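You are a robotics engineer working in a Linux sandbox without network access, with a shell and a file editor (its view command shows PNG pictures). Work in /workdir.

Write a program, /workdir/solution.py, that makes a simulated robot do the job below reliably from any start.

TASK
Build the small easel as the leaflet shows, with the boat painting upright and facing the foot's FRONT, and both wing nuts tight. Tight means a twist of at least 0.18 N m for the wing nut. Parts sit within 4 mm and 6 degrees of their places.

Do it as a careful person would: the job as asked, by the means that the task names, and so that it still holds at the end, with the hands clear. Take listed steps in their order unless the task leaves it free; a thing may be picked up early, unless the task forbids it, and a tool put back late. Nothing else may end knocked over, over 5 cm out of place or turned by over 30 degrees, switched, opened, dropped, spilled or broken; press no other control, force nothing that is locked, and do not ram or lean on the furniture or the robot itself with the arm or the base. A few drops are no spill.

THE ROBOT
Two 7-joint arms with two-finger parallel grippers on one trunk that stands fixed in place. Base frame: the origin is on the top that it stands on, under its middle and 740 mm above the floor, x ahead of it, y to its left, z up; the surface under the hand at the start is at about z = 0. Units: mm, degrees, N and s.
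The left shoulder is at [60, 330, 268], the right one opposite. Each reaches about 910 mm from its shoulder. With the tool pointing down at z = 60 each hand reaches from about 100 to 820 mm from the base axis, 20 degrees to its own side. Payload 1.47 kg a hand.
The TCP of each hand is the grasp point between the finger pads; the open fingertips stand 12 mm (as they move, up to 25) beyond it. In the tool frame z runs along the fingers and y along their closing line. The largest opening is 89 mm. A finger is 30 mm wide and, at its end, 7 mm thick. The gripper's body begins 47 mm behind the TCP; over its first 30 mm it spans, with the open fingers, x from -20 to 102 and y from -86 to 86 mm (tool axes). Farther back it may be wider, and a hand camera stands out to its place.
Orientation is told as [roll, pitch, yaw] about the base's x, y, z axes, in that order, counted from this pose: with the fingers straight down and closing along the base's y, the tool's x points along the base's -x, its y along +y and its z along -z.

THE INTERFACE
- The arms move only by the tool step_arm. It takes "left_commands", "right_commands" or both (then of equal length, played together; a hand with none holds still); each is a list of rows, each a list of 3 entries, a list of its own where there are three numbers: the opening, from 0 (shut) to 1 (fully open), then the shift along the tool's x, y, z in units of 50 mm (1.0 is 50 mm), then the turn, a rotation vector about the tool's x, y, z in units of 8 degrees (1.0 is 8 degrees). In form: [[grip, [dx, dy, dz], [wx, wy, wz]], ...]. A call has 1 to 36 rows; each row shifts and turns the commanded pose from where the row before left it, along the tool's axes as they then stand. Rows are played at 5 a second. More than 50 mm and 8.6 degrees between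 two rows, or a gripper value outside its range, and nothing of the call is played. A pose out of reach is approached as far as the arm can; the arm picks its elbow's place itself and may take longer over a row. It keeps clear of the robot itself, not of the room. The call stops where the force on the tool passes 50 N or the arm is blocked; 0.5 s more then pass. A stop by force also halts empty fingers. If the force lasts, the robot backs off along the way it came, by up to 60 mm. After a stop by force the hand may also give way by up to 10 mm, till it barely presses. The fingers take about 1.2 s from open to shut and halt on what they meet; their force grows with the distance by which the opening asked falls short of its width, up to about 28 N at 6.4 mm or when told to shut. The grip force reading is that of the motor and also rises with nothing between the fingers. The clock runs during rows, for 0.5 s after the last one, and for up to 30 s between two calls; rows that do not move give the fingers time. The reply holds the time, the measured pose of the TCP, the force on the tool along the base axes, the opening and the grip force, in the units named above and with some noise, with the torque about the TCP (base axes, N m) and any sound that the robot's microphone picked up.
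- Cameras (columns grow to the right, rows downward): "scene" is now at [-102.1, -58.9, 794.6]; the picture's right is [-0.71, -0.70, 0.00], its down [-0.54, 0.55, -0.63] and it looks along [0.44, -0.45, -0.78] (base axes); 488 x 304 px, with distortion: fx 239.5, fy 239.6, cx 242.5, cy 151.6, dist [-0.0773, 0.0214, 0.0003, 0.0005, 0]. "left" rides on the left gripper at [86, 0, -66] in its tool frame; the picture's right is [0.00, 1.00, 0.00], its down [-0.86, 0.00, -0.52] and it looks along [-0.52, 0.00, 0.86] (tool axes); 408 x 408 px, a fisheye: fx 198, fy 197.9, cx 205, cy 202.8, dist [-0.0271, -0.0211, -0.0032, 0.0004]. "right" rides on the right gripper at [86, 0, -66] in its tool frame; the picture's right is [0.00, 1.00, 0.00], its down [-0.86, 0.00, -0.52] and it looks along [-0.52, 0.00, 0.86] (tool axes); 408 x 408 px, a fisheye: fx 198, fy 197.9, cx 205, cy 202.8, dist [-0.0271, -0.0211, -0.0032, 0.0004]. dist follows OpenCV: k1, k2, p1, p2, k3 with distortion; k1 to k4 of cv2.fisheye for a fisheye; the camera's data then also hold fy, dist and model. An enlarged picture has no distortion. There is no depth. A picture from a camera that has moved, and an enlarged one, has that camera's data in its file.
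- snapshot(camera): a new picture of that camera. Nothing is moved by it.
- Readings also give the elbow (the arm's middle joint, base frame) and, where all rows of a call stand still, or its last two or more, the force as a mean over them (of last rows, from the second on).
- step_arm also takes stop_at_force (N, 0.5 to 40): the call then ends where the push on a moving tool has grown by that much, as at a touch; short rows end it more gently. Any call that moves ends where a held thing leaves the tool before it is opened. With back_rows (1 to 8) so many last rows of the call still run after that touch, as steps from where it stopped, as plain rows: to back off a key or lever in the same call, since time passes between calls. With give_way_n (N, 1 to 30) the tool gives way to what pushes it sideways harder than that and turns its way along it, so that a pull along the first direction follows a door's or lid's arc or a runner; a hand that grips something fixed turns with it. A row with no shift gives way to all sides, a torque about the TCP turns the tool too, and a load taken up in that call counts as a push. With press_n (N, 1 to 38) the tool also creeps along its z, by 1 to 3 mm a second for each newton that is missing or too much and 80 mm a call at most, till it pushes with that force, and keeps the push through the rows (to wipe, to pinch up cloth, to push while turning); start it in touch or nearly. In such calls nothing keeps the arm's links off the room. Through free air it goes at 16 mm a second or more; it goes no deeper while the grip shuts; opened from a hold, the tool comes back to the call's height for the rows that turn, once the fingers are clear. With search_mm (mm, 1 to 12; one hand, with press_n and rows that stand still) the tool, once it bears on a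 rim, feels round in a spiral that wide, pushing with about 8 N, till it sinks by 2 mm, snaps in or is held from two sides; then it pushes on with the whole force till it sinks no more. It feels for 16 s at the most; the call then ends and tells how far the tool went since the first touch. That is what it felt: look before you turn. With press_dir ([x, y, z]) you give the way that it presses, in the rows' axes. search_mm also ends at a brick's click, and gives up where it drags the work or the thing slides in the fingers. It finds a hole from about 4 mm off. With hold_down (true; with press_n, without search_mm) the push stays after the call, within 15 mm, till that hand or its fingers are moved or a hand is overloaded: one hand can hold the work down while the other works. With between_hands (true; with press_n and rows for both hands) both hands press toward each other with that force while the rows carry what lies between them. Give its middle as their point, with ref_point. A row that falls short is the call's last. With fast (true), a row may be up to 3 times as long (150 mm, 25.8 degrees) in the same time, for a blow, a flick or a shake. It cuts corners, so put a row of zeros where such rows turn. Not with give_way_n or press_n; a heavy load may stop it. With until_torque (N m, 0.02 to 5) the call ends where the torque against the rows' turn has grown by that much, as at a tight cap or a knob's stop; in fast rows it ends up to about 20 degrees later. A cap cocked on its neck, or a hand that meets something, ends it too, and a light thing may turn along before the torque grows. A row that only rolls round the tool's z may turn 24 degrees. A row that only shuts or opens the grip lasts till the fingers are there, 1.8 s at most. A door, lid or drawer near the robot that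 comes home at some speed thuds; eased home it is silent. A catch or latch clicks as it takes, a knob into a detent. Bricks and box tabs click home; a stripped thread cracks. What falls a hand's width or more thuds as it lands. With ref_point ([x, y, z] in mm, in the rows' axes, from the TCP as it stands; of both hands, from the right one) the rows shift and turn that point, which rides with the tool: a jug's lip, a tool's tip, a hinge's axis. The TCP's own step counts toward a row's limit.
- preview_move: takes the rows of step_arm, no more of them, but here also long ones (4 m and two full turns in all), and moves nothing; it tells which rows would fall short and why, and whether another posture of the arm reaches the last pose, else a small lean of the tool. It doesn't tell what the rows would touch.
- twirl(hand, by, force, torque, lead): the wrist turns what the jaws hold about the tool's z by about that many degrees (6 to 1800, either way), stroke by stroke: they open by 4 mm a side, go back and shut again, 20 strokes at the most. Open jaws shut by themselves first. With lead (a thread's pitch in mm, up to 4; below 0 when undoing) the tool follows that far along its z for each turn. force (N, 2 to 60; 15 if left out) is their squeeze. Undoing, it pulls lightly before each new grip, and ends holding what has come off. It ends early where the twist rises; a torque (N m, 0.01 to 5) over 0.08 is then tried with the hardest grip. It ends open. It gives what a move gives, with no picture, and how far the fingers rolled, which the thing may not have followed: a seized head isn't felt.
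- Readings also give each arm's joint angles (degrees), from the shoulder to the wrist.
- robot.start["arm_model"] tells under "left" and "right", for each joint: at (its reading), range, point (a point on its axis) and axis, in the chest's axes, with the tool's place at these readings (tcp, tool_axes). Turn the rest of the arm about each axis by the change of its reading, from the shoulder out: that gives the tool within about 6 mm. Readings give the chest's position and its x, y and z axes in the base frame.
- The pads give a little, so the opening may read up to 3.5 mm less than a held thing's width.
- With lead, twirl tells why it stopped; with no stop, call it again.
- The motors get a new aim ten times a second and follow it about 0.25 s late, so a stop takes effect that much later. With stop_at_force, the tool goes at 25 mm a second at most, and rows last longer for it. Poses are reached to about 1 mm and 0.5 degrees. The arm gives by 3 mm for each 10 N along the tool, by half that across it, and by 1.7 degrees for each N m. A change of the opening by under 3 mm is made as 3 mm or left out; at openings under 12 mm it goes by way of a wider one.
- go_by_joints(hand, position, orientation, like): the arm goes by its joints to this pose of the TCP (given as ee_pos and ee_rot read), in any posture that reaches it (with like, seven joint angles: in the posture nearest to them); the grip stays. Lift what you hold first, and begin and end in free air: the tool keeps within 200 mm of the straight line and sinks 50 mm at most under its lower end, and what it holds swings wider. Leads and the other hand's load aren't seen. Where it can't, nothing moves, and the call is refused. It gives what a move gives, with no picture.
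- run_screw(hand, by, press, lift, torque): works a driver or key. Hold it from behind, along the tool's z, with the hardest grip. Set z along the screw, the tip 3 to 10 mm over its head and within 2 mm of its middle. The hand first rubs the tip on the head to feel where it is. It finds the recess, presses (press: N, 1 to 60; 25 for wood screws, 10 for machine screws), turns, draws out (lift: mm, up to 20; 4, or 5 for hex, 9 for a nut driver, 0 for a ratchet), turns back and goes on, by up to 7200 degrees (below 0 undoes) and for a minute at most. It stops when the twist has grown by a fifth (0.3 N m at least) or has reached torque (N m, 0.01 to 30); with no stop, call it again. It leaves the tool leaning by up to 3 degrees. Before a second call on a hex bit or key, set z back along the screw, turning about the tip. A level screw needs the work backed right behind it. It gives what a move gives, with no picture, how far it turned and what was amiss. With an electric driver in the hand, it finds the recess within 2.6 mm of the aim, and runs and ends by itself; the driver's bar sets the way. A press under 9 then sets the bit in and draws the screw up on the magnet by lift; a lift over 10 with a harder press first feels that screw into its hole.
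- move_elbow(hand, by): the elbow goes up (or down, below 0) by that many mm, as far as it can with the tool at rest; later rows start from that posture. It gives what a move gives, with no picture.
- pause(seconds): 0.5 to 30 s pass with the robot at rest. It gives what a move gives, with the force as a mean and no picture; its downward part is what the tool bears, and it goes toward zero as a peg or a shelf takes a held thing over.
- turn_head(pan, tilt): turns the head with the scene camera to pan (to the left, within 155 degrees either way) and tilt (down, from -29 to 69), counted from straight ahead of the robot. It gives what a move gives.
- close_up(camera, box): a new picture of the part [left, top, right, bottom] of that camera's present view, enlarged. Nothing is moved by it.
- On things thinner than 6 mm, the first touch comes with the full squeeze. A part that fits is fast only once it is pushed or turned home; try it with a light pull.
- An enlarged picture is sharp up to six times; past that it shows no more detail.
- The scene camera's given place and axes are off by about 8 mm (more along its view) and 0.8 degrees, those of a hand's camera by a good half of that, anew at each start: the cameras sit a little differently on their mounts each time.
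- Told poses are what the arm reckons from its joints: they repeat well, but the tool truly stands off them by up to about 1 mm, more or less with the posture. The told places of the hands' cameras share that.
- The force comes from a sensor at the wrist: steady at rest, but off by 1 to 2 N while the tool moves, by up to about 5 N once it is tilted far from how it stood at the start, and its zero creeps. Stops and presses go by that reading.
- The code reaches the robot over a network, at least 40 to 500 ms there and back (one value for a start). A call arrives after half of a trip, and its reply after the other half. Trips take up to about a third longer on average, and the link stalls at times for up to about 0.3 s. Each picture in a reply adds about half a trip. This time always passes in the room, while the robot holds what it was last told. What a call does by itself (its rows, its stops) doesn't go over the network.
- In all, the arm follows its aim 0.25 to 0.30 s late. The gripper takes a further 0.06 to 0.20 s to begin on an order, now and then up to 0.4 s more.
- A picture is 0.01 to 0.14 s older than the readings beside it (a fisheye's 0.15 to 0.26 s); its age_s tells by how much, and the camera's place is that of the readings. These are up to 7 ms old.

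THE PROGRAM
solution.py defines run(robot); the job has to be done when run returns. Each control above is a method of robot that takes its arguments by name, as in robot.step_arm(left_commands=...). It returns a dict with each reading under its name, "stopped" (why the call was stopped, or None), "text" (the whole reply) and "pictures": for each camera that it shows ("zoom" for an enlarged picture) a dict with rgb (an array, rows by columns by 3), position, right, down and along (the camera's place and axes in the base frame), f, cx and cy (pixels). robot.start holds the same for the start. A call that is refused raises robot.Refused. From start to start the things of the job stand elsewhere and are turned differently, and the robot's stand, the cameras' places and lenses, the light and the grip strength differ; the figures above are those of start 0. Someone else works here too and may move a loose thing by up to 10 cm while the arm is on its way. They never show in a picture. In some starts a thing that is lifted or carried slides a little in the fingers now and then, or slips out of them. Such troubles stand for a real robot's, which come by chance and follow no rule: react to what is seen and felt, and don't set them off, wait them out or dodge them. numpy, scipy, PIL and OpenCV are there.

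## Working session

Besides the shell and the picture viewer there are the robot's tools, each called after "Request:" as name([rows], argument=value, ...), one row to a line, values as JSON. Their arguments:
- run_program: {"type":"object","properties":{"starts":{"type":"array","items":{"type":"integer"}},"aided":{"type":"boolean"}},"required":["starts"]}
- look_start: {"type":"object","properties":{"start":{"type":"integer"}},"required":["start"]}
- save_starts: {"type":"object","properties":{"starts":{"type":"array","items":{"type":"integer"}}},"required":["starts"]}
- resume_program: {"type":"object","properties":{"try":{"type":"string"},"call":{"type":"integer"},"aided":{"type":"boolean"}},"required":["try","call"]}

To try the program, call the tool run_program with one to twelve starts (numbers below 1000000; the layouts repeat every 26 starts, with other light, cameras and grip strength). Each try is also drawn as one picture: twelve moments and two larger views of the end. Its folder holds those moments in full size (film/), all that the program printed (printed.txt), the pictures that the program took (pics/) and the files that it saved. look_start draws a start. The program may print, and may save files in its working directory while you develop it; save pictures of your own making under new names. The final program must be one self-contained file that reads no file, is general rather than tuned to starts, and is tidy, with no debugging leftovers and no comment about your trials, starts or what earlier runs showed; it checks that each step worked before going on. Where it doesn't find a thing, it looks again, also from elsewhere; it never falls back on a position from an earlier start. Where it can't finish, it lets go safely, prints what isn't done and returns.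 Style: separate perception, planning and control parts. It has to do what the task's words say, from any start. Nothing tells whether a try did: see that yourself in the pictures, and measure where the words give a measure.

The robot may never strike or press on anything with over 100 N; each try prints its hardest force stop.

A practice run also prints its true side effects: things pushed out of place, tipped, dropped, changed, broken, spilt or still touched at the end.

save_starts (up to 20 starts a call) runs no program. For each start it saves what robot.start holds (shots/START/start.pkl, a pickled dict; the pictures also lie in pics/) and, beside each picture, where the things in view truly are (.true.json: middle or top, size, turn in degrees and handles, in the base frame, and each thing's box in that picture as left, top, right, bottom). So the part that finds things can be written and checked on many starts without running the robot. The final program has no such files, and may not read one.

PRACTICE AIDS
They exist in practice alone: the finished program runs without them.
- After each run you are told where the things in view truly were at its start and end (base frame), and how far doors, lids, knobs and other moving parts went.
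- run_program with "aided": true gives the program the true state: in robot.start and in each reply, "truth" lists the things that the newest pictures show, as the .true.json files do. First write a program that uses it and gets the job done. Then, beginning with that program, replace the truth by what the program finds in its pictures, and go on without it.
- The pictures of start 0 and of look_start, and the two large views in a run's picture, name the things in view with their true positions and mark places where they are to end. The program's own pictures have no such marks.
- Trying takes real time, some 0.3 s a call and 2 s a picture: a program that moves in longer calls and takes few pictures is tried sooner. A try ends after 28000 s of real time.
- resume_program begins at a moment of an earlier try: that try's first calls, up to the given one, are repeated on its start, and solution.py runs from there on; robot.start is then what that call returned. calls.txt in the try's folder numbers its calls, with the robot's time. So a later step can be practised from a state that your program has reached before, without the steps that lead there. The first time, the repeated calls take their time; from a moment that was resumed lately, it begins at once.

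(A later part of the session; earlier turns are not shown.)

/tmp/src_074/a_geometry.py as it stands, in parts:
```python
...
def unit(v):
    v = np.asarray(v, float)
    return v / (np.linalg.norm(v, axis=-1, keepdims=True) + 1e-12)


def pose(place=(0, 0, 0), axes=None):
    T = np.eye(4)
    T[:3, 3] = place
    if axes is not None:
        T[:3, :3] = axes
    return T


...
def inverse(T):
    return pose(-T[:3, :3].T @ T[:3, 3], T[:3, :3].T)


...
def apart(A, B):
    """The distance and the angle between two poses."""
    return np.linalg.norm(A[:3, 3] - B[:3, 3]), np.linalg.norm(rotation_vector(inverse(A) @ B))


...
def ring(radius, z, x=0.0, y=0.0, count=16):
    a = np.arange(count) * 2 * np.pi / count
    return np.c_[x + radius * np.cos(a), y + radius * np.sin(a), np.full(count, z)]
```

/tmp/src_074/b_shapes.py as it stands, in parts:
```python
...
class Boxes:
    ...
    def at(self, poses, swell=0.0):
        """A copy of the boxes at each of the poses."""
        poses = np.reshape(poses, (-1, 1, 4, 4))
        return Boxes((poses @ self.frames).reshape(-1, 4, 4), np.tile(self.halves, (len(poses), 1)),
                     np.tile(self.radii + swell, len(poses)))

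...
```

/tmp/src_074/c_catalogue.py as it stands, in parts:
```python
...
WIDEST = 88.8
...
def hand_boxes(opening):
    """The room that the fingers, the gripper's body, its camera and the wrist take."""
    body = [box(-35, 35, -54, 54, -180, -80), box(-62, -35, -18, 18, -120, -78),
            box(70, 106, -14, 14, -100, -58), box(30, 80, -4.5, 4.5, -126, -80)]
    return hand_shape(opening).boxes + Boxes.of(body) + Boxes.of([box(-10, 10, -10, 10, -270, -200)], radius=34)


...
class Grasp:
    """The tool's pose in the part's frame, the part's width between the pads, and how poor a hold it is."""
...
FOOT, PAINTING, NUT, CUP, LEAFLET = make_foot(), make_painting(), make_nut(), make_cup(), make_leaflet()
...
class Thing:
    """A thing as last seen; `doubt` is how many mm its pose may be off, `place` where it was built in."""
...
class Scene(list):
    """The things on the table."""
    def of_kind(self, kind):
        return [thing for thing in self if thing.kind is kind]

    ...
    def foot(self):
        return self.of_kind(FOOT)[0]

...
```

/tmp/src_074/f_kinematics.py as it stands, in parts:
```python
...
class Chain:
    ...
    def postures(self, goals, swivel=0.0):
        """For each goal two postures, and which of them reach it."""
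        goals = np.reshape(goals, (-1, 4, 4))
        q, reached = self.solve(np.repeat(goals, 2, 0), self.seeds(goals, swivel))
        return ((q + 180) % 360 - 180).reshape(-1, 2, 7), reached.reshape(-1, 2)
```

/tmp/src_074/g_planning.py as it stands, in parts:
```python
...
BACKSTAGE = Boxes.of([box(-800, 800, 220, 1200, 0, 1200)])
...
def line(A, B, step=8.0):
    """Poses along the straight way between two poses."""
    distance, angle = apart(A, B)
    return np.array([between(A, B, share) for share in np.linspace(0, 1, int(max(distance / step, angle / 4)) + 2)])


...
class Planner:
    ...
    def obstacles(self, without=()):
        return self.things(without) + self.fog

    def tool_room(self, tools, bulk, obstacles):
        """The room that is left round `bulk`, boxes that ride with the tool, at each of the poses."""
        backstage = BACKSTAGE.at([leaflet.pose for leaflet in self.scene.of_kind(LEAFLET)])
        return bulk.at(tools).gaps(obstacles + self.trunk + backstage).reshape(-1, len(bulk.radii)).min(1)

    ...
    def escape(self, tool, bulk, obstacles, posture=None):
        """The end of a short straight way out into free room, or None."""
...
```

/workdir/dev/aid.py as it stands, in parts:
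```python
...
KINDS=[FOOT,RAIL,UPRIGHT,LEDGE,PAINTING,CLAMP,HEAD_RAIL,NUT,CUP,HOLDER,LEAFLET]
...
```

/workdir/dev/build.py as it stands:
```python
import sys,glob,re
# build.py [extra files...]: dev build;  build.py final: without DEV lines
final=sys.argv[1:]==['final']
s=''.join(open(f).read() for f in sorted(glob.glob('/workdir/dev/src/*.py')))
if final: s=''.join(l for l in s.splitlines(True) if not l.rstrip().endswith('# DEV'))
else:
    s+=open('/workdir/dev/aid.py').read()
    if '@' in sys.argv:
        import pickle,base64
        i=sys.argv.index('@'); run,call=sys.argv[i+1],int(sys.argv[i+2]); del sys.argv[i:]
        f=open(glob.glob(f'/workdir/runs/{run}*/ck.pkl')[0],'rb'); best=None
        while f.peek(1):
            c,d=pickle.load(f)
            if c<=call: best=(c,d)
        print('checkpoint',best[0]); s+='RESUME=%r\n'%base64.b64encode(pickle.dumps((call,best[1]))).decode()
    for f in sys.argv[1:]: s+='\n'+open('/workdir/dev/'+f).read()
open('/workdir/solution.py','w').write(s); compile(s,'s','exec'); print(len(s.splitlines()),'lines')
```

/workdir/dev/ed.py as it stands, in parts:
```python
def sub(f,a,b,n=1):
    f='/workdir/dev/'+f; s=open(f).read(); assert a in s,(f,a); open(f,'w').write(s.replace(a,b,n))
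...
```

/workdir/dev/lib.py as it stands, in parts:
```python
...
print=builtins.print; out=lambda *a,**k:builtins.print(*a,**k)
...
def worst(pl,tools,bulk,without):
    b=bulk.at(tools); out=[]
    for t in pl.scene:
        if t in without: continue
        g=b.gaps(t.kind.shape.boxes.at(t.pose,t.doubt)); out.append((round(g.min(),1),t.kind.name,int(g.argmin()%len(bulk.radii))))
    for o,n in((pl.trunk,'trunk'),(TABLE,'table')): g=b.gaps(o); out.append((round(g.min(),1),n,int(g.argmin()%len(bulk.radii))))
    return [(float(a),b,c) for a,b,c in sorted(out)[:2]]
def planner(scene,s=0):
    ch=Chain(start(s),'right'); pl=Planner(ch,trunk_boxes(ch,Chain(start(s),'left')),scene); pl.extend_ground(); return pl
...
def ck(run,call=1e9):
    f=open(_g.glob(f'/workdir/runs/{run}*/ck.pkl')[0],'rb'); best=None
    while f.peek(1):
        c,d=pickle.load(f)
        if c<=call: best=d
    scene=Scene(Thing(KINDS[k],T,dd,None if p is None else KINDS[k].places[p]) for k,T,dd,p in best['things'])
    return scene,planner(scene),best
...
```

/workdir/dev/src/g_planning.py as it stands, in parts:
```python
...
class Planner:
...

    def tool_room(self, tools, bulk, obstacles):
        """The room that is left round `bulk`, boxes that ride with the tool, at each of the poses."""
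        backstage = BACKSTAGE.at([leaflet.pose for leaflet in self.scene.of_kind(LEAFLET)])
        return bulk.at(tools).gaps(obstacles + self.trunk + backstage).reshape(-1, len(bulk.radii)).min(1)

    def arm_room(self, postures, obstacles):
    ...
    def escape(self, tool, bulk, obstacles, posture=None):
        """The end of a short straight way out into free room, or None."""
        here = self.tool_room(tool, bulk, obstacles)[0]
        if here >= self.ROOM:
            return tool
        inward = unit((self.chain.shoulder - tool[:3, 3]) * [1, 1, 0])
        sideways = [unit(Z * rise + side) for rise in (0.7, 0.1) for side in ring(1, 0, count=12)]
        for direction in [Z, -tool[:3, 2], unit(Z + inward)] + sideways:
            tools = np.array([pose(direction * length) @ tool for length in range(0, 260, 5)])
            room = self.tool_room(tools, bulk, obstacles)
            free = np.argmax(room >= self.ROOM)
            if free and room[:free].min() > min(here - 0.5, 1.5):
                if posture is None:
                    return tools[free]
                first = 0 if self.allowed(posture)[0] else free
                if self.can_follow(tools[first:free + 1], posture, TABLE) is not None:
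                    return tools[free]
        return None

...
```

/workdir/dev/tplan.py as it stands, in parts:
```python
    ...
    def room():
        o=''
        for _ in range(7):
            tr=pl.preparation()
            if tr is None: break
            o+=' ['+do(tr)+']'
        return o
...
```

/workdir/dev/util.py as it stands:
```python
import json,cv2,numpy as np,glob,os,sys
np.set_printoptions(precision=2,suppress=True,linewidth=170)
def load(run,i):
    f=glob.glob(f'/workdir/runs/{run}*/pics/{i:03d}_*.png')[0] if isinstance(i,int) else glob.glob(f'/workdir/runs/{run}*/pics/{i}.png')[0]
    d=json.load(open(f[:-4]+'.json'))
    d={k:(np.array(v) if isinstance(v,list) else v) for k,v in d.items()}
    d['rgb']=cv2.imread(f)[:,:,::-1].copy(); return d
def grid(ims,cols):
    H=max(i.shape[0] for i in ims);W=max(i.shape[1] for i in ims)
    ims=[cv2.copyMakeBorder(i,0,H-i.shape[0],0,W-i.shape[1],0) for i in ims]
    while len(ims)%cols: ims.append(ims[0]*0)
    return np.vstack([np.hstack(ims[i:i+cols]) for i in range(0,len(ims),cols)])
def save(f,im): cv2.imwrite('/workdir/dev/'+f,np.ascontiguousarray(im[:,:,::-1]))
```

```bash
cd /workdir/dev; cat > t.py <<'E'
from lib import *
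scene,pl,c=ck('074_start214',1170)
g=Grasp(**c['hold']); held=scene[c['held']]
tool=held.pose@g.tool
F=scene.foot.pose
print('tool in foot frame',(inverse(F)@tool).round(2))
bulk=hand_boxes(round(34.4+8))
ob=pl.obstacles()
e=pl.escape(tool,bulk,ob)
print('escape',(inverse(F)@e)[:3,3]-(inverse(F)@tool)[:3,3])
for T in line(tool,e,10): print((inverse(F)@T)[:3,3].round(),worst(pl,T,bulk,[]))
E
python t.py
```

```text
tool in foot frame [[  -0.81    0.34    0.47 -127.27]
 [   0.29    0.94   -0.18  -15.23]
 [  -0.51   -0.     -0.86   89.19]
 [   0.      0.      0.      1.  ]]
escape [  0.   0. 180.]
[-127.  -15.   89.] [(-5.8, 'dipper cup', 4), (3.4, 'ledge', 0)]
[-127.  -15.   99.] [(-1.6, 'dipper cup', 4), (12.0, 'canvas clamp', 10)]
[-127.  -15.  108.] [(6.3, 'dipper cup', 4), (13.0, 'upright', 0)]
[-127.  -15.  118.] [(13.0, 'upright', 0), (14.1, 'dipper cup', 4)]
[-127.  -15.  127.] [(13.0, 'upright', 0), (15.2, 'head rail', 10)]
[-127.  -15.  137.] [(13.0, 'upright', 0), (15.2, 'head rail', 10)]
[-127.  -15.  146.] [(13.0, 'upright', 0), (15.4, 'painting', 0)]
[-127.  -15.  156.] [(12.7, 'canvas clamp', 1), (13.0, 'upright', 0)]
[-127.  -15.  165.] [(7.9, 'canvas clamp', 1), (13.0, 'upright', 0)]
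[-127.  -15.  174.] [(3.1, 'canvas clamp', 1), (13.0, 'upright', 0)]
[-127.  -15.  184.] [(0.3, 'canvas clamp', 0), (13.0, 'upright', 0)]
[-127.  -15.  193.] [(-2.3, 'canvas clamp', 0), (13.0, 'upright', 0)]
[-127.  -15.  203.] [(-1.4, 'canvas clamp', 0), (13.0, 'upright', 0)]
[-127.  -15.  212.] [(6.6, 'canvas clamp', 0), (10.5, 'head rail', 1)]
[-127.  -15.  222.] [(5.7, 'head rail', 1), (13.0, 'upright', 0)]
[-127.  -15.  231.] [(2.0, 'head rail', 0), (13.0, 'upright', 0)]
[-127.  -15.  241.] [(0.9, 'head rail', 0), (13.1, 'wing nut', 0)]
[-127.  -15.  250.] [(3.9, 'head rail', 0), (12.2, 'wing nut', 0)]
[-127.  -15.  260.] [(11.9, 'head rail', 0), (12.2, 'wing nut', 0)]
[-127.  -15.  269.] [(17.1, 'wing nut', 0), (19.9, 'head rail', 0)]
```

```bash
cd /workdir/dev; cat > tesc.py <<'E'
from lib import *
import sys,re,os
# clearance of the withdrawal after each fitting, to what the hand was not touching
for run in sys.argv[1:]:
  for d in sorted(_g.glob(f'/workdir/runs/{run}*')):
    name=os.path.basename(d); L=open(d+'/log.txt').read().splitlines(); res=[]
    cks=[]; f=open(d+'/ck.pkl','rb')
    while f.peek(1): cks.append(pickle.load(f))
    last=None
    for i,(c,k) in enumerate(cks[:-1]):
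        n=cks[i+1][1]
        if k['held'] is None or n['held'] is not None or len(n['things'])!=len(k['things']): continue
        scene=Scene(Thing(KINDS[a],T,dd,None if p is None else KINDS[a].places[p]) for a,T,dd,p in n['things'])
        th=scene[k['held']]
        if th.kind is NUT: continue
        g=Grasp(**k['hold']); tool=th.pose@g.tool; pl=planner(scene)
        if th.place is None: th.doubt=1
        bulk=hand_boxes(round(min(g.width+7,WIDEST))); ob=pl.obstacles()
        Q,ok=pl.chain.postures(tool)
        e=pl.escape(tool,bulk,ob,Q[0,0])
        if e is None: res.append(f'{th.kind.name[:4]}:NONE'); continue
        way=line(tool,e,4); room=pl.tool_room(way,bulk,pl.obstacles([th]))
        dirn=unit(e[:3,3]-tool[:3,3]); tag='Z' if dirn[2]>.999 else 'T' if dirn@tool[:3,2]<-.999 else 'S'
        res.append(f"{th.kind.name[:4]}{'' if th.place is not None else '*'}:{tag}{apart(tool,e)[0]:.0f}/{room[0]:.0f}>{room.min():.0f}"+('!!' if room.min()<min(room[0]-1,4) else ''))
    print(name[4:],' '.join(res),flush=True)
E
python tesc.py 074 067 065 2>&1 | cut -c1-260
```

```text
Traceback (most recent call last):
  File "/workdir/dev/tesc.py", line 5, in <module>
    for d in sorted(_g.glob(f'/workdir/runs/{run}*')):
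                    ^^
NameError: name '_g' is not defined
```

```bash
cd /workdir/dev; sed -i 's/import sys,re,os/import sys,re,os,glob/; s/_g.glob/glob.glob/' tesc.py; python tesc.py 074 067 065 2>&1 | cut -c1-260
```

```text
start203 canv*:Z35/6>6 back:Z35/12>12 upri:Z150/40>40 upri:Z150/8>8 ledg:Z135/1>1 pain:Z45/3>3 canv:Z35/9>9 head:Z30/32>32 dipp:T35/4>4 dipp:T30/3>3
start204 ledg*:Z35/4>4 back:Z40/8>8 upri:Z150/40>40 upri:Z155/8>8 ledg:Z130/1>1 pain:Z35/14>14 canv:Z25/11>11 head:Z30/32>32 dipp:T30/4>4 dipp:Z135/4>0!!
start205 back:Z40/8>8 upri:Z165/40>40 upri:S30/40>40 ledg:Z135/1>1 pain:Z40/5>5 canv:Z35/10>10 head:Z30/32>32 dipp:T30/4>4 dipp:T35/4>4
start206 ledg*:Z40/3>3 canv*:Z35/6>6 back:Z40/8>8 upri:Z165/40>40 upri:T40/40>40 ledg:Z135/1>1 pain:Z45/5>5 canv:Z35/11>11 head:Z30/33>33 dipp:T35/-0>-0 dipp:T35/5>5
start207 canv*:T40/2>2 back:Z40/8>8 upri:T40/40>40 upri:Z165/40>40 ledg*:Z35/3>3 ledg:Z135/1>1 pain:Z40/12>12 canv:Z40/9>9 head:Z30/23>23 dipp:T30/3>3 dipp:Z30/3>3
start208 back:Z35/12>12 upri:Z165/40>40 upri:Z160/40>40 ledg:Z135/1>1 pain:Z40/13>13 canv:Z35/11>11 head:Z30/32>32 dipp:T30/5>5 dipp:T30/4>4
start209 back:Z40/7>7 upri:Z165/40>40 upri:T35/40>40 ledg:Z135/1>1 pain:Z45/3>3 canv:Z40/8>8 head:Z30/33>33 dipp:T35/4>4 dipp:T35/4>4
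start210 back:Z40/8>8 upri:Z155/40>40 upri:Z165/40>40 ledg:Z135/1>1 pain:Z40/9>9 canv:Z30/11>11 head:Z25/34>34 dipp:Z35/4>4 dipp:Z35/4>4
start211 back:Z40/8>8 upri:Z160/40>40 upri:Z160/40>40 ledg:Z135/1>1 pain:Z45/4>4 canv:Z35/11>11 head:Z30/33>33 dipp:T30/1>1 dipp:NONE
start212 ledg*:Z35/3>3 canv*:Z35/6>6 back:Z40/7>7 upri:Z165/40>40 upri:Z165/40>40 ledg:Z135/1>1 pain:Z40/5>5 canv:Z35/11>11 head:Z30/32>32 dipp:T35/5>5 dipp:T45/1>1
start213 ledg*:Z35/3>3 back:Z40/8>8 upri:Z165/40>40 upri:Z165/40>40 ledg:Z135/1>1 pain:Z45/3>3 canv:Z35/10>10 head:Z30/32>32 dipp:T30/3>3 dipp:T40/1>1
start214 back:Z40/8>8 ledg*:Z30/10>10 upri:Z155/7>7 upri:Z105/29>29 ledg:Z135/-0>-0 pain:Z35/7>7 canv:Z35/10>10 head:Z30/33>33 dipp:T35/5>5 dipp:Z190/3>-3!!
start181 canv*:T40/3>3 back:Z40/8>8 upri:T45/40>40 upri:Z165/40>40 ledg:Z125/-3>-3 pain:Z40/-2>-2 canv:Z35/11>11 head:Z30/23>23
start185 back:Z40/7>7 upri:Z160/40>40 upri:Z165/40>40 ledg*:Z35/4>4 ledg:Z125/-1>-1 pain:Z40/4>4 canv:Z35/10>10 head:Z25/35>35 dipp:T30/4>4 dipp:NONE
start193 ledg*:Z70/3>3 back:Z40/8>8 upri:Z165/40>40 upri:Z155/32>32 ledg:Z135/-0>-0 pain:Z40/6>6 canv:Z35/11>11 head:Z30/31>31 dipp:T30/3>3 dipp:T25/3>3
start194 canv*:Z30/11>11 back:Z40/8>8 upri:Z150/40>40 upri:Z165/23>23 ledg:Z135/1>1 pain:Z45/4>4 canv:Z35/11>11 head:Z30/32>32 dipp:T30/5>5 dipp:T30/4>4
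start195 back:Z40/9>9 upri:Z160/40>40 upri:Z145/40>40 ledg:Z135/1>1 pain:Z45/3>3 canv:Z35/11>11 head:Z30/32>32 dipp:T30/2>2 dipp:T30/4>4
start196 ledg*:Z35/3>3 back:Z40/7>7 upri:Z165/40>40 upri:Z165/40>40 ledg:Z135/1>0 pain:Z40/8>8 canv:Z30/10>10 head:Z30/32>32 dipp:T30/5>5 dipp:T35/4>4
start197 ledg*:Z40/3>3 back:Z40/7>7 upri:Z165/40>40 upri:Z150/40>40 ledg:Z125/-6>-6 pain:Z45/3>3 canv:Z35/10>10 head:Z30/32>32 dipp:T35/5>5 dipp:Z35/4>4
start198 back:Z40/8>8 upri:Z160/40>40 upri:Z160/16>16 ledg:Z120/-5>-5 pain:Z45/4>4 canv:Z35/7>7 head:Z30/33>33 dipp:Z190/4>-5!! dipp:Z35/4>4
start199 head*:Z45/2>2 back:Z40/9>9 upri:Z165/40>40 upri:Z165/40>40 ledg:Z135/2>1 pain:Z40/12>12 canv:Z35/11>11 head:Z30/32>32 dipp:T25/5>5 dipp:T40/1>1
start200 back:Z40/8>8 upri:Z160/39>39 upri:Z155/40>40 ledg:Z135/1>1 pain:Z40/5>5 canv:Z35/10>10 head:Z30/33>33 dipp:T35/2>2 dipp:T35/4>4
start201 canv*:Z35/6>6 back:Z40/8>8 upri:Z160/40>40 upri:Z160/32>32 ledg:Z135/1>1 pain:Z40/4>4 canv:Z35/10>10 head:Z30/33>33 dipp:Z180/1>1 dipp:T30/4>4
start202 back:Z40/9>9 upri:Z165/23>23 upri:Z150/40>40 ledg:Z135/1>1 pain:Z40/12>12 canv:Z30/11>11 head:Z30/32>32
start181 canv*:Z35/6>6 canv*:Z35/8>8 back:Z40/8>8 upri:T40/40>40 upri:Z165/40>40 ledg:Z135/0>0 pain:Z40/7>7 canv:Z35/11>11 head:Z30/24>24
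start182 back:Z40/8>8 upri:Z165/40>40 upri:Z165/40>40 ledg:Z135/1>1 pain:Z40/10>10 canv:Z25/9>9 head:Z25/35>35 dipp:T30/4>4 dipp:T30/5>5
start183 back:Z40/10>10 upri:Z165/40>40 upri:T40/40>40 ledg:Z135/1>1 pain:Z45/3>3 canv:Z35/10>10 head:Z30/32>32 dipp:T30/4>4 dipp:Z30/4>4
start184 back:Z40/8>8 upri:Z165/40>40 upri:Z150/40>40 ledg:Z135/1>1 pain:Z45/4>4 canv:Z30/10>10 head:Z30/32>32 dipp:Z175/-0>-1 dipp:Z35/3>3
start185 back:Z40/8>8 ledg:NONE upri:Z165/13>13 upri:Z160/40>40 ledg:Z135/1>1 pain:Z45/3>3 canv:Z35/11>11 head:Z30/32>32 dipp:T35/4>4
start186 ledg*:Z35/3>3 canv*:Z35/6>6 back:Z45/5>5 upri:Z165/40>40 upri:Z160/40>40 ledg:Z135/1>1 pain:Z40/8>8 canv:Z35/11>11 head:Z30/33>33 dipp:T35/5>5 dipp:T45/1>1
start187 ledg*:Z35/3>3 back:Z40/8>8 upri:Z165/40>40 upri:Z160/40>40 ledg:Z135/1>1 pain:Z45/4>4 canv:Z35/11>11 head:Z30/33>33 dipp:T30/4>4 dipp:NONE
start188 back:Z40/10>10 upri:Z150/9>9 upri:Z100/36>36 ledg:Z135/1>1 pain:Z45/3>3 canv:Z30/11>11 head:Z30/33>33 dipp:T30/4>4 dipp:T35/4>4
start189 head*:Z30/3>3 back:Z45/4>4 upri:Z155/40>40 upri:Z160/40>40 ledg:Z135/1>1 pain:Z45/3>3 canv:Z35/11>11 head:Z30/32>32 dipp:T30/5>5 dipp:T30/4>4
start190 ledg*:Z35/3>3 back:Z40/7>7 upri:Z165/40>40 upri:Z160/40>40 ledg:Z135/1>1 pain:Z40/5>5 canv:Z35/11>11 head:Z30/32>32 dipp:T35/5>5 dipp:T35/3>3
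start191 back:Z40/9>9 upri:Z165/40>40 upri:Z165/40>40 ledg:Z135/1>1 pain:Z40/4>4 canv:Z35/11>11 head:Z30/32>32 dipp:T35/5>5 dipp:T45/1>1
start192 canv*:Z35/6>6 back:Z40/8>8 upri:Z150/40>40 upri:Z165/27>27 ledg:Z135/1>1 pain:Z40/11>11 canv:Z35/11>11 head:Z30/32>32 dipp:T30/1>1 dipp:T30/4>4
```

```bash
cd /workdir/dev; python tesc.py 074 067 065 > /tmp/esc_old.txt; cat > t.py <<'E'
from ed import *
sub(G,'''    def tool_room(self, tools, bulk, obstacles):
        """The room that is left round `bulk`, boxes that ride with the tool, at each of the poses."""
        backstage = BACKSTAGE.at([leaflet.pose for leaflet in self.scene.of_kind(LEAFLET)])
        return bulk.at(tools).gaps(obstacles + self.trunk + backstage).reshape(-1, len(bulk.radii)).min(1)
''','''    def surroundings(self, obstacles):
        """The obstacles, and whatever else the hand has to keep off."""
        return obstacles + self.trunk + BACKSTAGE.at([leaflet.pose for leaflet in self.scene.of_kind(LEAFLET)])

    def tool_room(self, tools, bulk, obstacles):
        """The room that is left round `bulk`, boxes that ride with the tool, at each of the poses."""
        return bulk.at(tools).gaps(self.surroundings(obstacles)).reshape(-1, len(bulk.radii)).min(1)
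''')
sub(G,'''        """The end of a short straight way out into free room, or None."""
        here = self.tool_room(tool, bulk, obstacles)[0]
        if here >= self.ROOM:
            return tool
        inward = unit((self.chain.shoulder - tool[:3, 3]) * [1, 1, 0])
        sideways = [unit(Z * rise + side) for rise in (0.7, 0.1) for side in ring(1, 0, count=12)]
        for direction in [Z, -tool[:3, 2], unit(Z + inward)] + sideways:
            tools = np.array([pose(direction * length) @ tool for length in range(0, 260, 5)])
            room = self.tool_room(tools, bulk, obstacles)
            free = np.argmax(room >= self.ROOM)
            if free and room[:free].min() > min(here - 0.5, 1.5):
''','''        """The end of a short straight way out into free room, or None.

        The way keeps a margin from each obstacle, or else comes no nearer to it than it starts.
        """
        around = self.surroundings(obstacles)
        gaps = around.gaps(bulk.at(tool))
        if gaps.min() >= self.ROOM:
            return tool
        back, inward = -tool[:3, 2], unit((self.chain.shoulder - tool[:3, 3]) * [1, 1, 0])
        sideways = [unit(Z * rise + side) for rise in (0.7, 0.1) for side in ring(1, 0, count=12)]
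        narrow = [(direction, 1.5) for direction in [Z, back, unit(Z + inward)] + sideways]
        for direction, margin in [(Z, 5), (back, 5)] + narrow:
            tools = np.array([pose(direction * length) @ tool for length in range(0, 260, 5)])
            free = np.argmax(self.tool_room(tools, bulk, obstacles) >= self.ROOM)
            swollen = replace(around, radii=around.radii + np.minimum(gaps - 0.5, margin))
            if free and bulk.at(tools[:free]).gaps(swollen).min() > 0:
''')
E
cat ed.py; python t.py; python tesc.py 074 067 065 > /tmp/esc_new.txt; python - <<'E'
for a,b in zip(open('/tmp/esc_old.txt'),open('/tmp/esc_new.txt')):
    a=a.split();b=b.split()
    d=[f'{x} -> {y}' for x,y in zip(a,b) if x!=y]
    if d: print(a[0],' | '.join(d))
E
```

```text
def sub(f,a,b,n=1):
    f='/workdir/dev/'+f; s=open(f).read(); assert a in s,(f,a); open(f,'w').write(s.replace(a,b,n))
def cut(f,a,b,new):
    f='/workdir/dev/'+f; s=open(f).read(); i=s.index(a); j=s.index(b,i) if b else len(s); open(f,'w').write(s[:i]+new+s[j:])
A,B,C,D,E,F,G,H,I,J='src/a_geometry.py src/b_shapes.py src/c_catalogue.py src/d_vision.py src/e_search.py src/f_kinematics.py src/g_planning.py src/h_control.py src/i_worker.py src/j_job.py'.split()
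start204 dipp:Z135/4>0!! -> dipp:T125/4>4
start214 dipp:Z190/3>-3!! -> dipp:T30/3>3
start198 dipp:Z190/4>-5!! -> dipp:T25/4>4
start201 dipp:Z180/1>1 -> dipp:T35/1>1
start184 dipp:Z175/-0>-1 -> dipp:T35/-0>-0
```

```bash
cd /workdir/dev; sed -n '142,240p' ../runs/074_start214/log.txt | grep -v "^final" | cut -c1-200
```

```text
[594] plan wing nut 0.0 0.23 26 [ 50.  15.   0. 122.   0.  43. -29.] [ -1.  15.   0.  86.   0.  79. -90.]
[601] sight#65 wing nut sup 0.96 n 288 [-0.18 -0.13 -0.05  0.    0.    0.08]
[607] sight#66 wing nut sup 1.00 n 147 [ 0.09 -0.16 -0.11 -0.01  0.    0.1 ]
[609] closed 4.0 [ 0.2 -0.4  0.7] [ 0.28 -0.03 -0.24 -0.11  0.    0.18]
Setback: the wing nut is not between the fingers.
[610] SETBACK the wing nut is not between the fingers stopped in row 4 (right hand): the held thing left the tool; the commanded pose is now the measured one [375.   49.9  81.2] 0.0
       wing nut sup 0.89 merit 0.544 low -0.0 [351.  54.   7.] [ 0.01  0.86 -0.5 ]
       wing nut sup 0.89 merit 0.539 low 0.1 [351.  54.   7.] [ 0.01  0.86 -0.5 ]
       wing nut sup 0.89 merit 0.536 low -0.0 [351.  54.   7.] [ 0.01  0.86 -0.51]
       wing nut sup 0.88 merit 0.536 low 0.1 [351.  54.   7.] [ 0.01  0.87 -0.5 ]
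       wing nut sup 0.87 merit 0.535 low 0.1 [351.  54.   7.] [ 0.01  0.87 -0.5 ]
       wing nut sup 0.90 merit 0.530 low -0.1 [351.  54.   7.] [ 0.02  0.86 -0.51]
       wing nut sup 0.82 merit 0.473 low -0.2 [351.  54.   8.] [ 0.08  0.89 -0.44]
       wing nut sup 0.88 merit 0.537 low 0.1 [351.  54.   7.] [ 0.01  0.87 -0.5 ]
       wing nut sup 0.88 merit 0.536 low 0.1 [351.  54.   7.] [ 0.01  0.87 -0.5 ]
       wing nut sup 0.88 merit 0.537 low 0.1 [351.  54.   7.] [ 0.01  0.87 -0.5 ]
       wing nut sup 0.88 merit 0.538 low 0.1 [351.  54.   7.] [ 0.01  0.87 -0.5 ]
       wing nut sup 0.87 merit 0.536 low 0.1 [351.  54.   7.] [ 0.01  0.87 -0.5 ]
       wing nut sup 0.88 merit 0.537 low 0.1 [351.  54.   7.] [ 0.01  0.87 -0.5 ]
       wing nut sup 0.89 merit 0.547 low -0.1 [351.  54.   7.] [ 0.02  0.86 -0.5 ]
[642] fallen wing nut 0.73 3 (array([351.,  54.,   7.]), array([ 0.  ,  0.86, -0.51]))
[661] move wing nut False 0.79 [  54.   14.    0.  127.    0.   40. -116.]
[669] sight#67 wing nut sup 0.91 n 266 [-0.33 -0.29 -0.11  0.   -0.01  0.42]
[675] sight#68 wing nut sup 1.00 n 183 [ 0.35  0.03 -0.27  0.    0.   -0.3 ]
[677] closed 38.1 [ 0.2 -0.3  0.9] [ 0.19 -0.21 -0.85  0.1  -0.1  -0.43]
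    [(1.0, 0.74, [-0.1, 0.1, 0.1]), (1.0, 0.782, [-0.6, 0.8, 1.1]), (1.0, 0.791, [-0.9, 1.2, 1.4])]
[683] SLID#69 wing nut sup 1.00 n 182 [-0.64 -0.41  0.79 -0.03  1.08  0.12]
[687] put [ 0.65 -1.56  0.17  0.02  0.08  0.15] [ 0.6 -0.5  0.5]
[692] sight#70 wing nut sup 0.95 n 345 [ -0.6   -2.32  -0.08  17.63 -10.47  -1.39]
[692] move wing nut False 2.95 [ 47.  13.   0. 127.   0.  40.  79.]
[697] sight#71 wing nut sup 0.95 n 344 [ 0.34  0.11 -0.03 -0.    0.   -0.24]
[703] sight#72 wing nut sup 0.98 n 197 [ 0.11 -0.28 -0.35 -0.   -0.01 -0.36]
[705] closed 25.1 [ 0.  -0.9 11.3] [ 0.34 -2.73 -6.63 -0.2  -0.01 -0.31]
Setback: the wing nut is not between the fingers.
[705] SETBACK the wing nut is not between the fingers None [382.1  21.2  31.3] 25.1
       wing nut sup 0.86 merit 0.565 low -0.4 [387.  19.   7.] [-0.01  0.86 -0.51]
       wing nut sup 0.87 merit 0.561 low -0.5 [387.  19.   7.] [-0.02  0.86 -0.51]
       wing nut sup 0.87 merit 0.560 low -0.4 [387.  19.   7.] [-0.02  0.86 -0.51]
       wing nut sup 0.87 merit 0.560 low -0.4 [387.  19.   7.] [-0.02  0.86 -0.51]
       wing nut sup 0.88 merit 0.558 low -0.4 [387.  19.   7.] [-0.02  0.86 -0.51]
       wing nut sup 0.84 merit 0.528 low -0.1 [387.  19.   7.] [ 0.    0.87 -0.49]
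       wing nut sup 0.80 merit 0.505 low -0.1 [387.  19.   7.] [ 0.02  0.86 -0.51]
       wing nut sup 0.86 merit 0.561 low -0.5 [387.  19.   7.] [-0.02  0.86 -0.51]
       wing nut sup 0.86 merit 0.564 low -0.5 [387.  19.   7.] [-0.02  0.86 -0.51]
       wing nut sup 0.88 merit 0.558 low -0.4 [387.  19.   7.] [-0.02  0.86 -0.51]
       wing nut sup 0.86 merit 0.563 low -0.5 [387.  19.   7.] [-0.02  0.86 -0.51]
       wing nut sup 0.86 merit 0.565 low -0.5 [387.  19.   7.] [-0.02  0.86 -0.51]
       wing nut sup 0.87 merit 0.560 low -0.4 [387.  19.   7.] [-0.02  0.86 -0.51]
       wing nut sup 0.87 merit 0.559 low -0.4 [387.  19.   7.] [-0.02  0.86 -0.51]
[737] fallen wing nut 0.81 3 (array([387.,  19.,   7.]), array([-0.  ,  0.86, -0.51]))
[755] move wing nut False 0.91 [ 45.  13.   0. 127.   0.  40. 112.]
[762] sight#73 wing nut sup 0.97 n 273 [ 0.04  0.21 -0.09  0.01  0.    0.06]
[768] sight#74 wing nut sup 0.99 n 183 [-0.12  0.1  -0.31 -0.01 -0.   -0.57]
[770] closed 38.1 [ 0.3 -1.   0.6] [ 0.34 -0.46 -0.07  0.1  -0.1  -0.49]
    [(1.0, 0.741, [0.2, 0.2, 0.2]), (1.0, 0.769, [-0.3, 0.8, 1.5]), (1.0, 0.786, [-0.5, 1.0, 1.7])]
[774] hold#75 wing nut sup 1.00 n 180 [ 0.22 -0.52  0.22  0.06  0.15 -0.03]
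[778] put [-0.06 -0.9   0.07 -0.15 -0.02  0.14] [ 0.5 -1.   0.9]
[783] sight#76 wing nut sup 0.92 n 329 [ -2.27  -2.11  -0.03  13.13 -15.74  -0.3 ]
[783] move wing nut False 2.73 [ 48.  13.   0. 128.   0.  40.  98.]
[788] sight#77 wing nut sup 0.98 n 358 [ 0.3  -0.49 -0.1   0.    0.   -0.22]
[794] sight#78 wing nut sup 0.98 n 198 [-0.06  0.35 -0.35 -0.01 -0.   -0.35]
[796] closed 25.1 [-0.8 -1.7 10.9] [-0.75 -2.7  -6.63  0.1  -0.01 -0.48]
Setback: the wing nut is not between the fingers.
[796] SETBACK the wing nut is not between the fingers None [378.7  20.   31.3] 25.1
       wing nut sup 0.99 merit 0.690 low -0.5 [374.  44.  10.] [0.   0.01 1.  ]
       wing nut sup 0.99 merit 0.689 low -0.5 [374.  44.  10.] [-0.   -0.01  1.  ]
       wing nut sup 0.99 merit 0.658 low -0.5 [374.  44.  10.] [-0.02 -0.    1.  ]
       wing nut sup 0.99 merit 0.690 low -0.5 [374.  44.  10.] [0.   0.01 1.  ]
       wing nut sup 0.99 merit 0.691 low -0.5 [374.  44.  10.] [-0.   -0.01  1.  ]
       wing nut sup 0.99 merit 0.687 low -0.5 [374.  44.  10.] [-0.    0.01  1.  ]
[829] fallen wing nut 0.64 3 (array([374.,  44.,  11.]), array([-0., -0.,  1.]))
[846] plan wing nut 0.0 0.72 26 [ 58.   8.   0. 132.   0.  40.  -2.] [ 12.  -1.   0. 106.   0.  75. -96.]
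[854] sight#79 wing nut sup 0.94 n 289 [-0.5   0.38 -0.07 -0.    0.    0.47]
[860] sight#80 wing nut sup 1.00 n 148 [ 0.3  -0.39 -0.14 -0.    0.02 -0.48]
[862] closed 4.0 [ 0.1 -1.1  0.3] [-0.23 -0.65  0.01 -0.12 -0.19 -0.36]
[872] socket#81 upright sup 1.00 n 90 [-0.05 -0.6   0.58  0.02 -0.03 -0.1 ]
    [(0.98, 0.593, [-0.2, 0.0, 0.0]), (0.97, 0.664, [-0.2, 0.1, 0.3]), (0.97, 0.709, [-0.8, 0.7, 0.1])]
[874] SLID#82 wing nut sup 0.97 n 42 [-0.24 -0.37  0.08  0.    0.26 -0.02]
```

```bash
cd /workdir/dev; python - <<'E'
import glob,re,collections,os
c=collections.Counter(); n=0
for d in sorted(glob.glob('/workdir/runs/*')):
    name=os.path.basename(d)
    if int(name[:3]) not in (53,54,55,56,57,58,59,64,65,67,74) or not os.path.exists(d+'/log.txt'): continue
    L=open(d+'/log.txt').read().splitlines(); n+=1; cur=None
    for l in L:
        m=re.match(r'\[\d+\] (plan|move) ([a-z ]+)',l)
        if m: cur=m.group(2).strip()
        if 'SETBACK' in l and 'left the tool' in l:
            c[cur]+=1; print(name,cur,re.findall(r'\[[^\]]*\]',l)[-1])
print(n,c)
E
```

```text
058_start149 dipper cup [521.  -65.9 127.8]
058_start151 ledge [ 757.8 -419.6   68.8]
058_start152 upright [ 803.3 -450.3   76.3]
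058_start153 dipper cup [347.  -88.  120.5]
058_start157 head rail [340.5  44.   70.7]
058_start157 wing nut [338.  106.8 132.5]
059_start160 ledge [ 609.1 -245.3  310.8]
059_start163 upright [ 715.5 -380.5   75.4]
059_start168 painting [ 334.4 -176.2  175.6]
064_start170 ledge [ 613.1 -535.2   68.1]
064_start175 back rail [503.2 -35.3 127.9]
064_start177 dipper cup [526.6 -72.6 176.4]
064_start177 dipper cup [507.1 -49.7  90.7]
065_start181 canvas clamp [313.1  53.6  88.7]
065_start184 upright [ 616.5 -263.2  101.1]
065_start185 upright [ 658.7 -387.7  168.9]
065_start188 ledge [214.6 149.8  59.3]
065_start188 dipper cup [ 135.1 -113.6   91.4]
067_start181 wing nut [309.9  -6.7 204.8]
067_start193 dipper cup [ 371.7 -453.1  150.2]
067_start198 wing nut [351.3 -62.9  70.2]
067_start198 canvas clamp [ 517.1 -276.5  239.5]
067_start198 wing nut [ 509.2 -138.5  190.1]
067_start198 dipper cup [ 639.8 -173.1   91.7]
067_start202 wing nut [416.6  53.8 196.8]
074_start203 canvas clamp [498.8 -82.5  73.3]
074_start204 wing nut [ 528.3 -102.9  154.7]
074_start208 back rail [ 218.8 -141.6   77.7]
074_start208 wing nut [ 499.9 -320.2  213.4]
074_start210 head rail [162.1  50.2  71.3]
074_start210 wing nut [307.6  69.9  81. ]
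074_start214 upright [ 689.2 -400.7  137.3]
074_start214 wing nut [375.   49.9  81.2]
75 Counter({'wing nut': 9, 'dipper cup': 7, 'upright': 5, 'ledge': 4, 'canvas clamp': 3, 'head rail': 2, 'back rail': 2, 'painting': 1})
```

```bash
cd /workdir/dev; grep -A40 "plan painting" ../runs/059_start168/log.txt | grep -v "^final\|^   " | cut -c1-200 | head -40; tail -5 ../runs/059_start168/log.txt | cut -c1-200; cat x3.py; cat x4.py
```

```text
[376] plan painting 1.0 1.53 38 [ 24. -23.   0. 146.   9.  63.  49.] [ 7. 25.  0. 86.  9. 74. 59.]
[383] sight#41 painting sup 0.87 n 189 [-0.22  0.12 -0.15  0.    0.01  0.28]
[389] sight#42 painting sup 0.98 n 126 [-0.56  0.39  0.1   0.01  0.03 -0.27]
[391] closed 16.0 [-0.7  0.3  0. ] [ 0.25  0.02  0.05  0.04  0.03 -0.01]
Setback: the painting is not between the fingers.
[392] SETBACK the painting is not between the fingers stopped in row 4 (right hand): the held thing left the tool; the commanded pose is now the measured one [ 334.4 -176.2  175.6] 0.0
[429] plan painting 1.0 1.66 38 [  32.  -30.    0.  152.    0.   58. -118.] [  12.   20.    0.   94.    0.   66. -113.]
[436] sight#43 painting sup 0.93 n 201 [ 0.72 -0.09 -0.18  0.04  0.06 -0.04]
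[442] sight#44 painting sup 0.99 n 109 [ 0.37  0.08 -0.08  0.    0.01  0.04]
[444] closed 16.0 [-0.7  0.3  0. ] [ 0.15 -0.2  -0.18 -0.12 -0.2  -0.09]
[458] socket#45 ledge sup 0.95 n 389 [ 0.31 -0.07  0.23 -0.03  0.   -0.01]
[460] SLID#46 painting sup 1.00 n 67 [-0.26  0.73  3.79  0.02  1.33  0.11]
[465] down [ 0.07 -0.31 -1.58  0.02 -0.23  0.22] [-1.7  0.   3.1] [-0.02  0.   -0.01] False
[468] hold#47 painting sup 1.00 n 69 [-0.22 -0.25 -0.13  0.03  0.22 -0.05]
[473] sight#48 painting sup 0.97 n 206 [-0.3   0.21 -0.16  0.05  0.03  0.23]
[473] confirm True 0.45 0.24
[473] plan canvas clamp 0.0 0.58 68 [  69.   11.    0.  130.    0.   39. -111.] [ 9. 13.  0. 90.  0. 77. 64.]
[480] sight#49 canvas clamp sup 1.00 n 364 [ 0.25 -0.08 -0.11 -0.    0.03 -0.03]
[486] sight#50 canvas clamp sup 1.00 n 163 [ 0.16  0.1  -0.17 -0.    0.02  0.01]
[488] closed 46.0 [-0.6  0.5  0.2] [ 0.5   0.44 -0.29  0.09 -0.01  0.14]
[500] socket#51 upright sup 0.97 n 166 [-0.11  0.31  0.88 -0.    0.07  0.21]
[500] socket#52 upright sup 0.98 n 235 [-0.36  0.38  0.46 -0.06 -0.01  0.18]
[502] hold#53 canvas clamp sup 1.00 n 93 [ 0.36 -0.38 -0.08 -0.01  0.14  0.04]
[506] down [ 0.6   0.3  -1.02 -0.09  0.14  0.1 ] [-0.3 -0.1  0.4] [-0.02 -0.08  0.  ] True
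[507] hold#54 canvas clamp sup 0.88 n 73 [ 0.01 -0.11  0.17  0.03 -0.01  0.06]
[512] sight#55 canvas clamp sup 0.97 n 291 [-0.42  0.47 -0.49 -0.04 -0.03  0.09]
[512] confirm True 0.79 0.1
[512] plan head rail 0.0 0.14 46 [  10.   54.    0.   61.    0.   66. -123.] [   8.   11.    0.   93.    0.   76. -117.]
[519] sight#56 head rail sup 1.00 n 295 [-0.25 -0.1  -0.42  0.03  0.03  0.  ]
[525] sight#57 head rail sup 1.00 n 148 [ 0.25 -0.07 -0.25  0.01  0.01 -0.01]
[527] closed 24.0 [-0.6  0.6  0.2] [ 0.37 -0.22 -0.24  0.2   0.04  0.2 ]
[540] socket#58 upright sup 0.99 n 228 [ 0.08  0.11 -0.69  0.06  0.09 -0.24]
[540] socket#59 upright sup 0.97 n 213 [ 0.59 -0.36 -0.74 -0.02 -0.04 -0.24]
[542] SLID#60 head rail sup 1.00 n 75 [0.14 0.39 2.56 0.01 0.53 0.07]
[547] down [ 0.53  0.82 -0.64  0.29  0.33  0.21] [-1.2  0.6  4.2] [0.14 0.   0.  ] False
[550] hold#61 head rail sup 1.00 n 73 [ 0.09 -0.   -0.1  -0.    0.11 -0.04]
[555] sight#62 head rail sup 0.98 n 273 [ 0.63  0.04 -0.27  0.03  0.02  0.24]
[555] confirm True 0.68 0.24
[555] plan wing nut 0.0 0.18 26 [ 54.   1.   0. 141.   0.  38. -66.] [ 15.   5.   0.  98.   0.  76. -89.]
[562] sight#63 wing nut sup 0.97 n 294 [-0.68 -0.51 -0.07 -0.    0.    0.01]
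final wing nut 4 0.85 633 [ -0.8  -0.6  -5.4  -0.    0.  130.4] False
final dipper cup 4 0.88 254 [ 0.3  0.5 -0.3 -0.1  0.  -0. ] False
final dipper cup 4 0.75 227 [-0.3 -0.  -0.1  0.  -0.  -0. ] False
final painting 4 0.94 414 [-0.6  0.   0.4 -0.   0.   0.1] False
The easel is built, and both wing nuts are tight.
ATTEMPTS=10
DROP+=[('back rail',150,25),('upright',150,0),('canvas clamp',150,35),('head rail',150,0),('dipper cup',150,30),('dipper cup',150,0)]
def run(robot):
    b=aided_setup(robot); b.tight=b.scene.built(NUT); b.overviews=[1]
    for _ in range(4):
        try: b.work(); break
        except Setback as e: print(f'Setback: {e}'); note('SETBACK',e,b.arm.readings['stopped'])
    print('Not done',b.undone())
```

```bash
cd /workdir/dev; python build.py; cp -r src /tmp/src_075
```

```text
2940 lines
```

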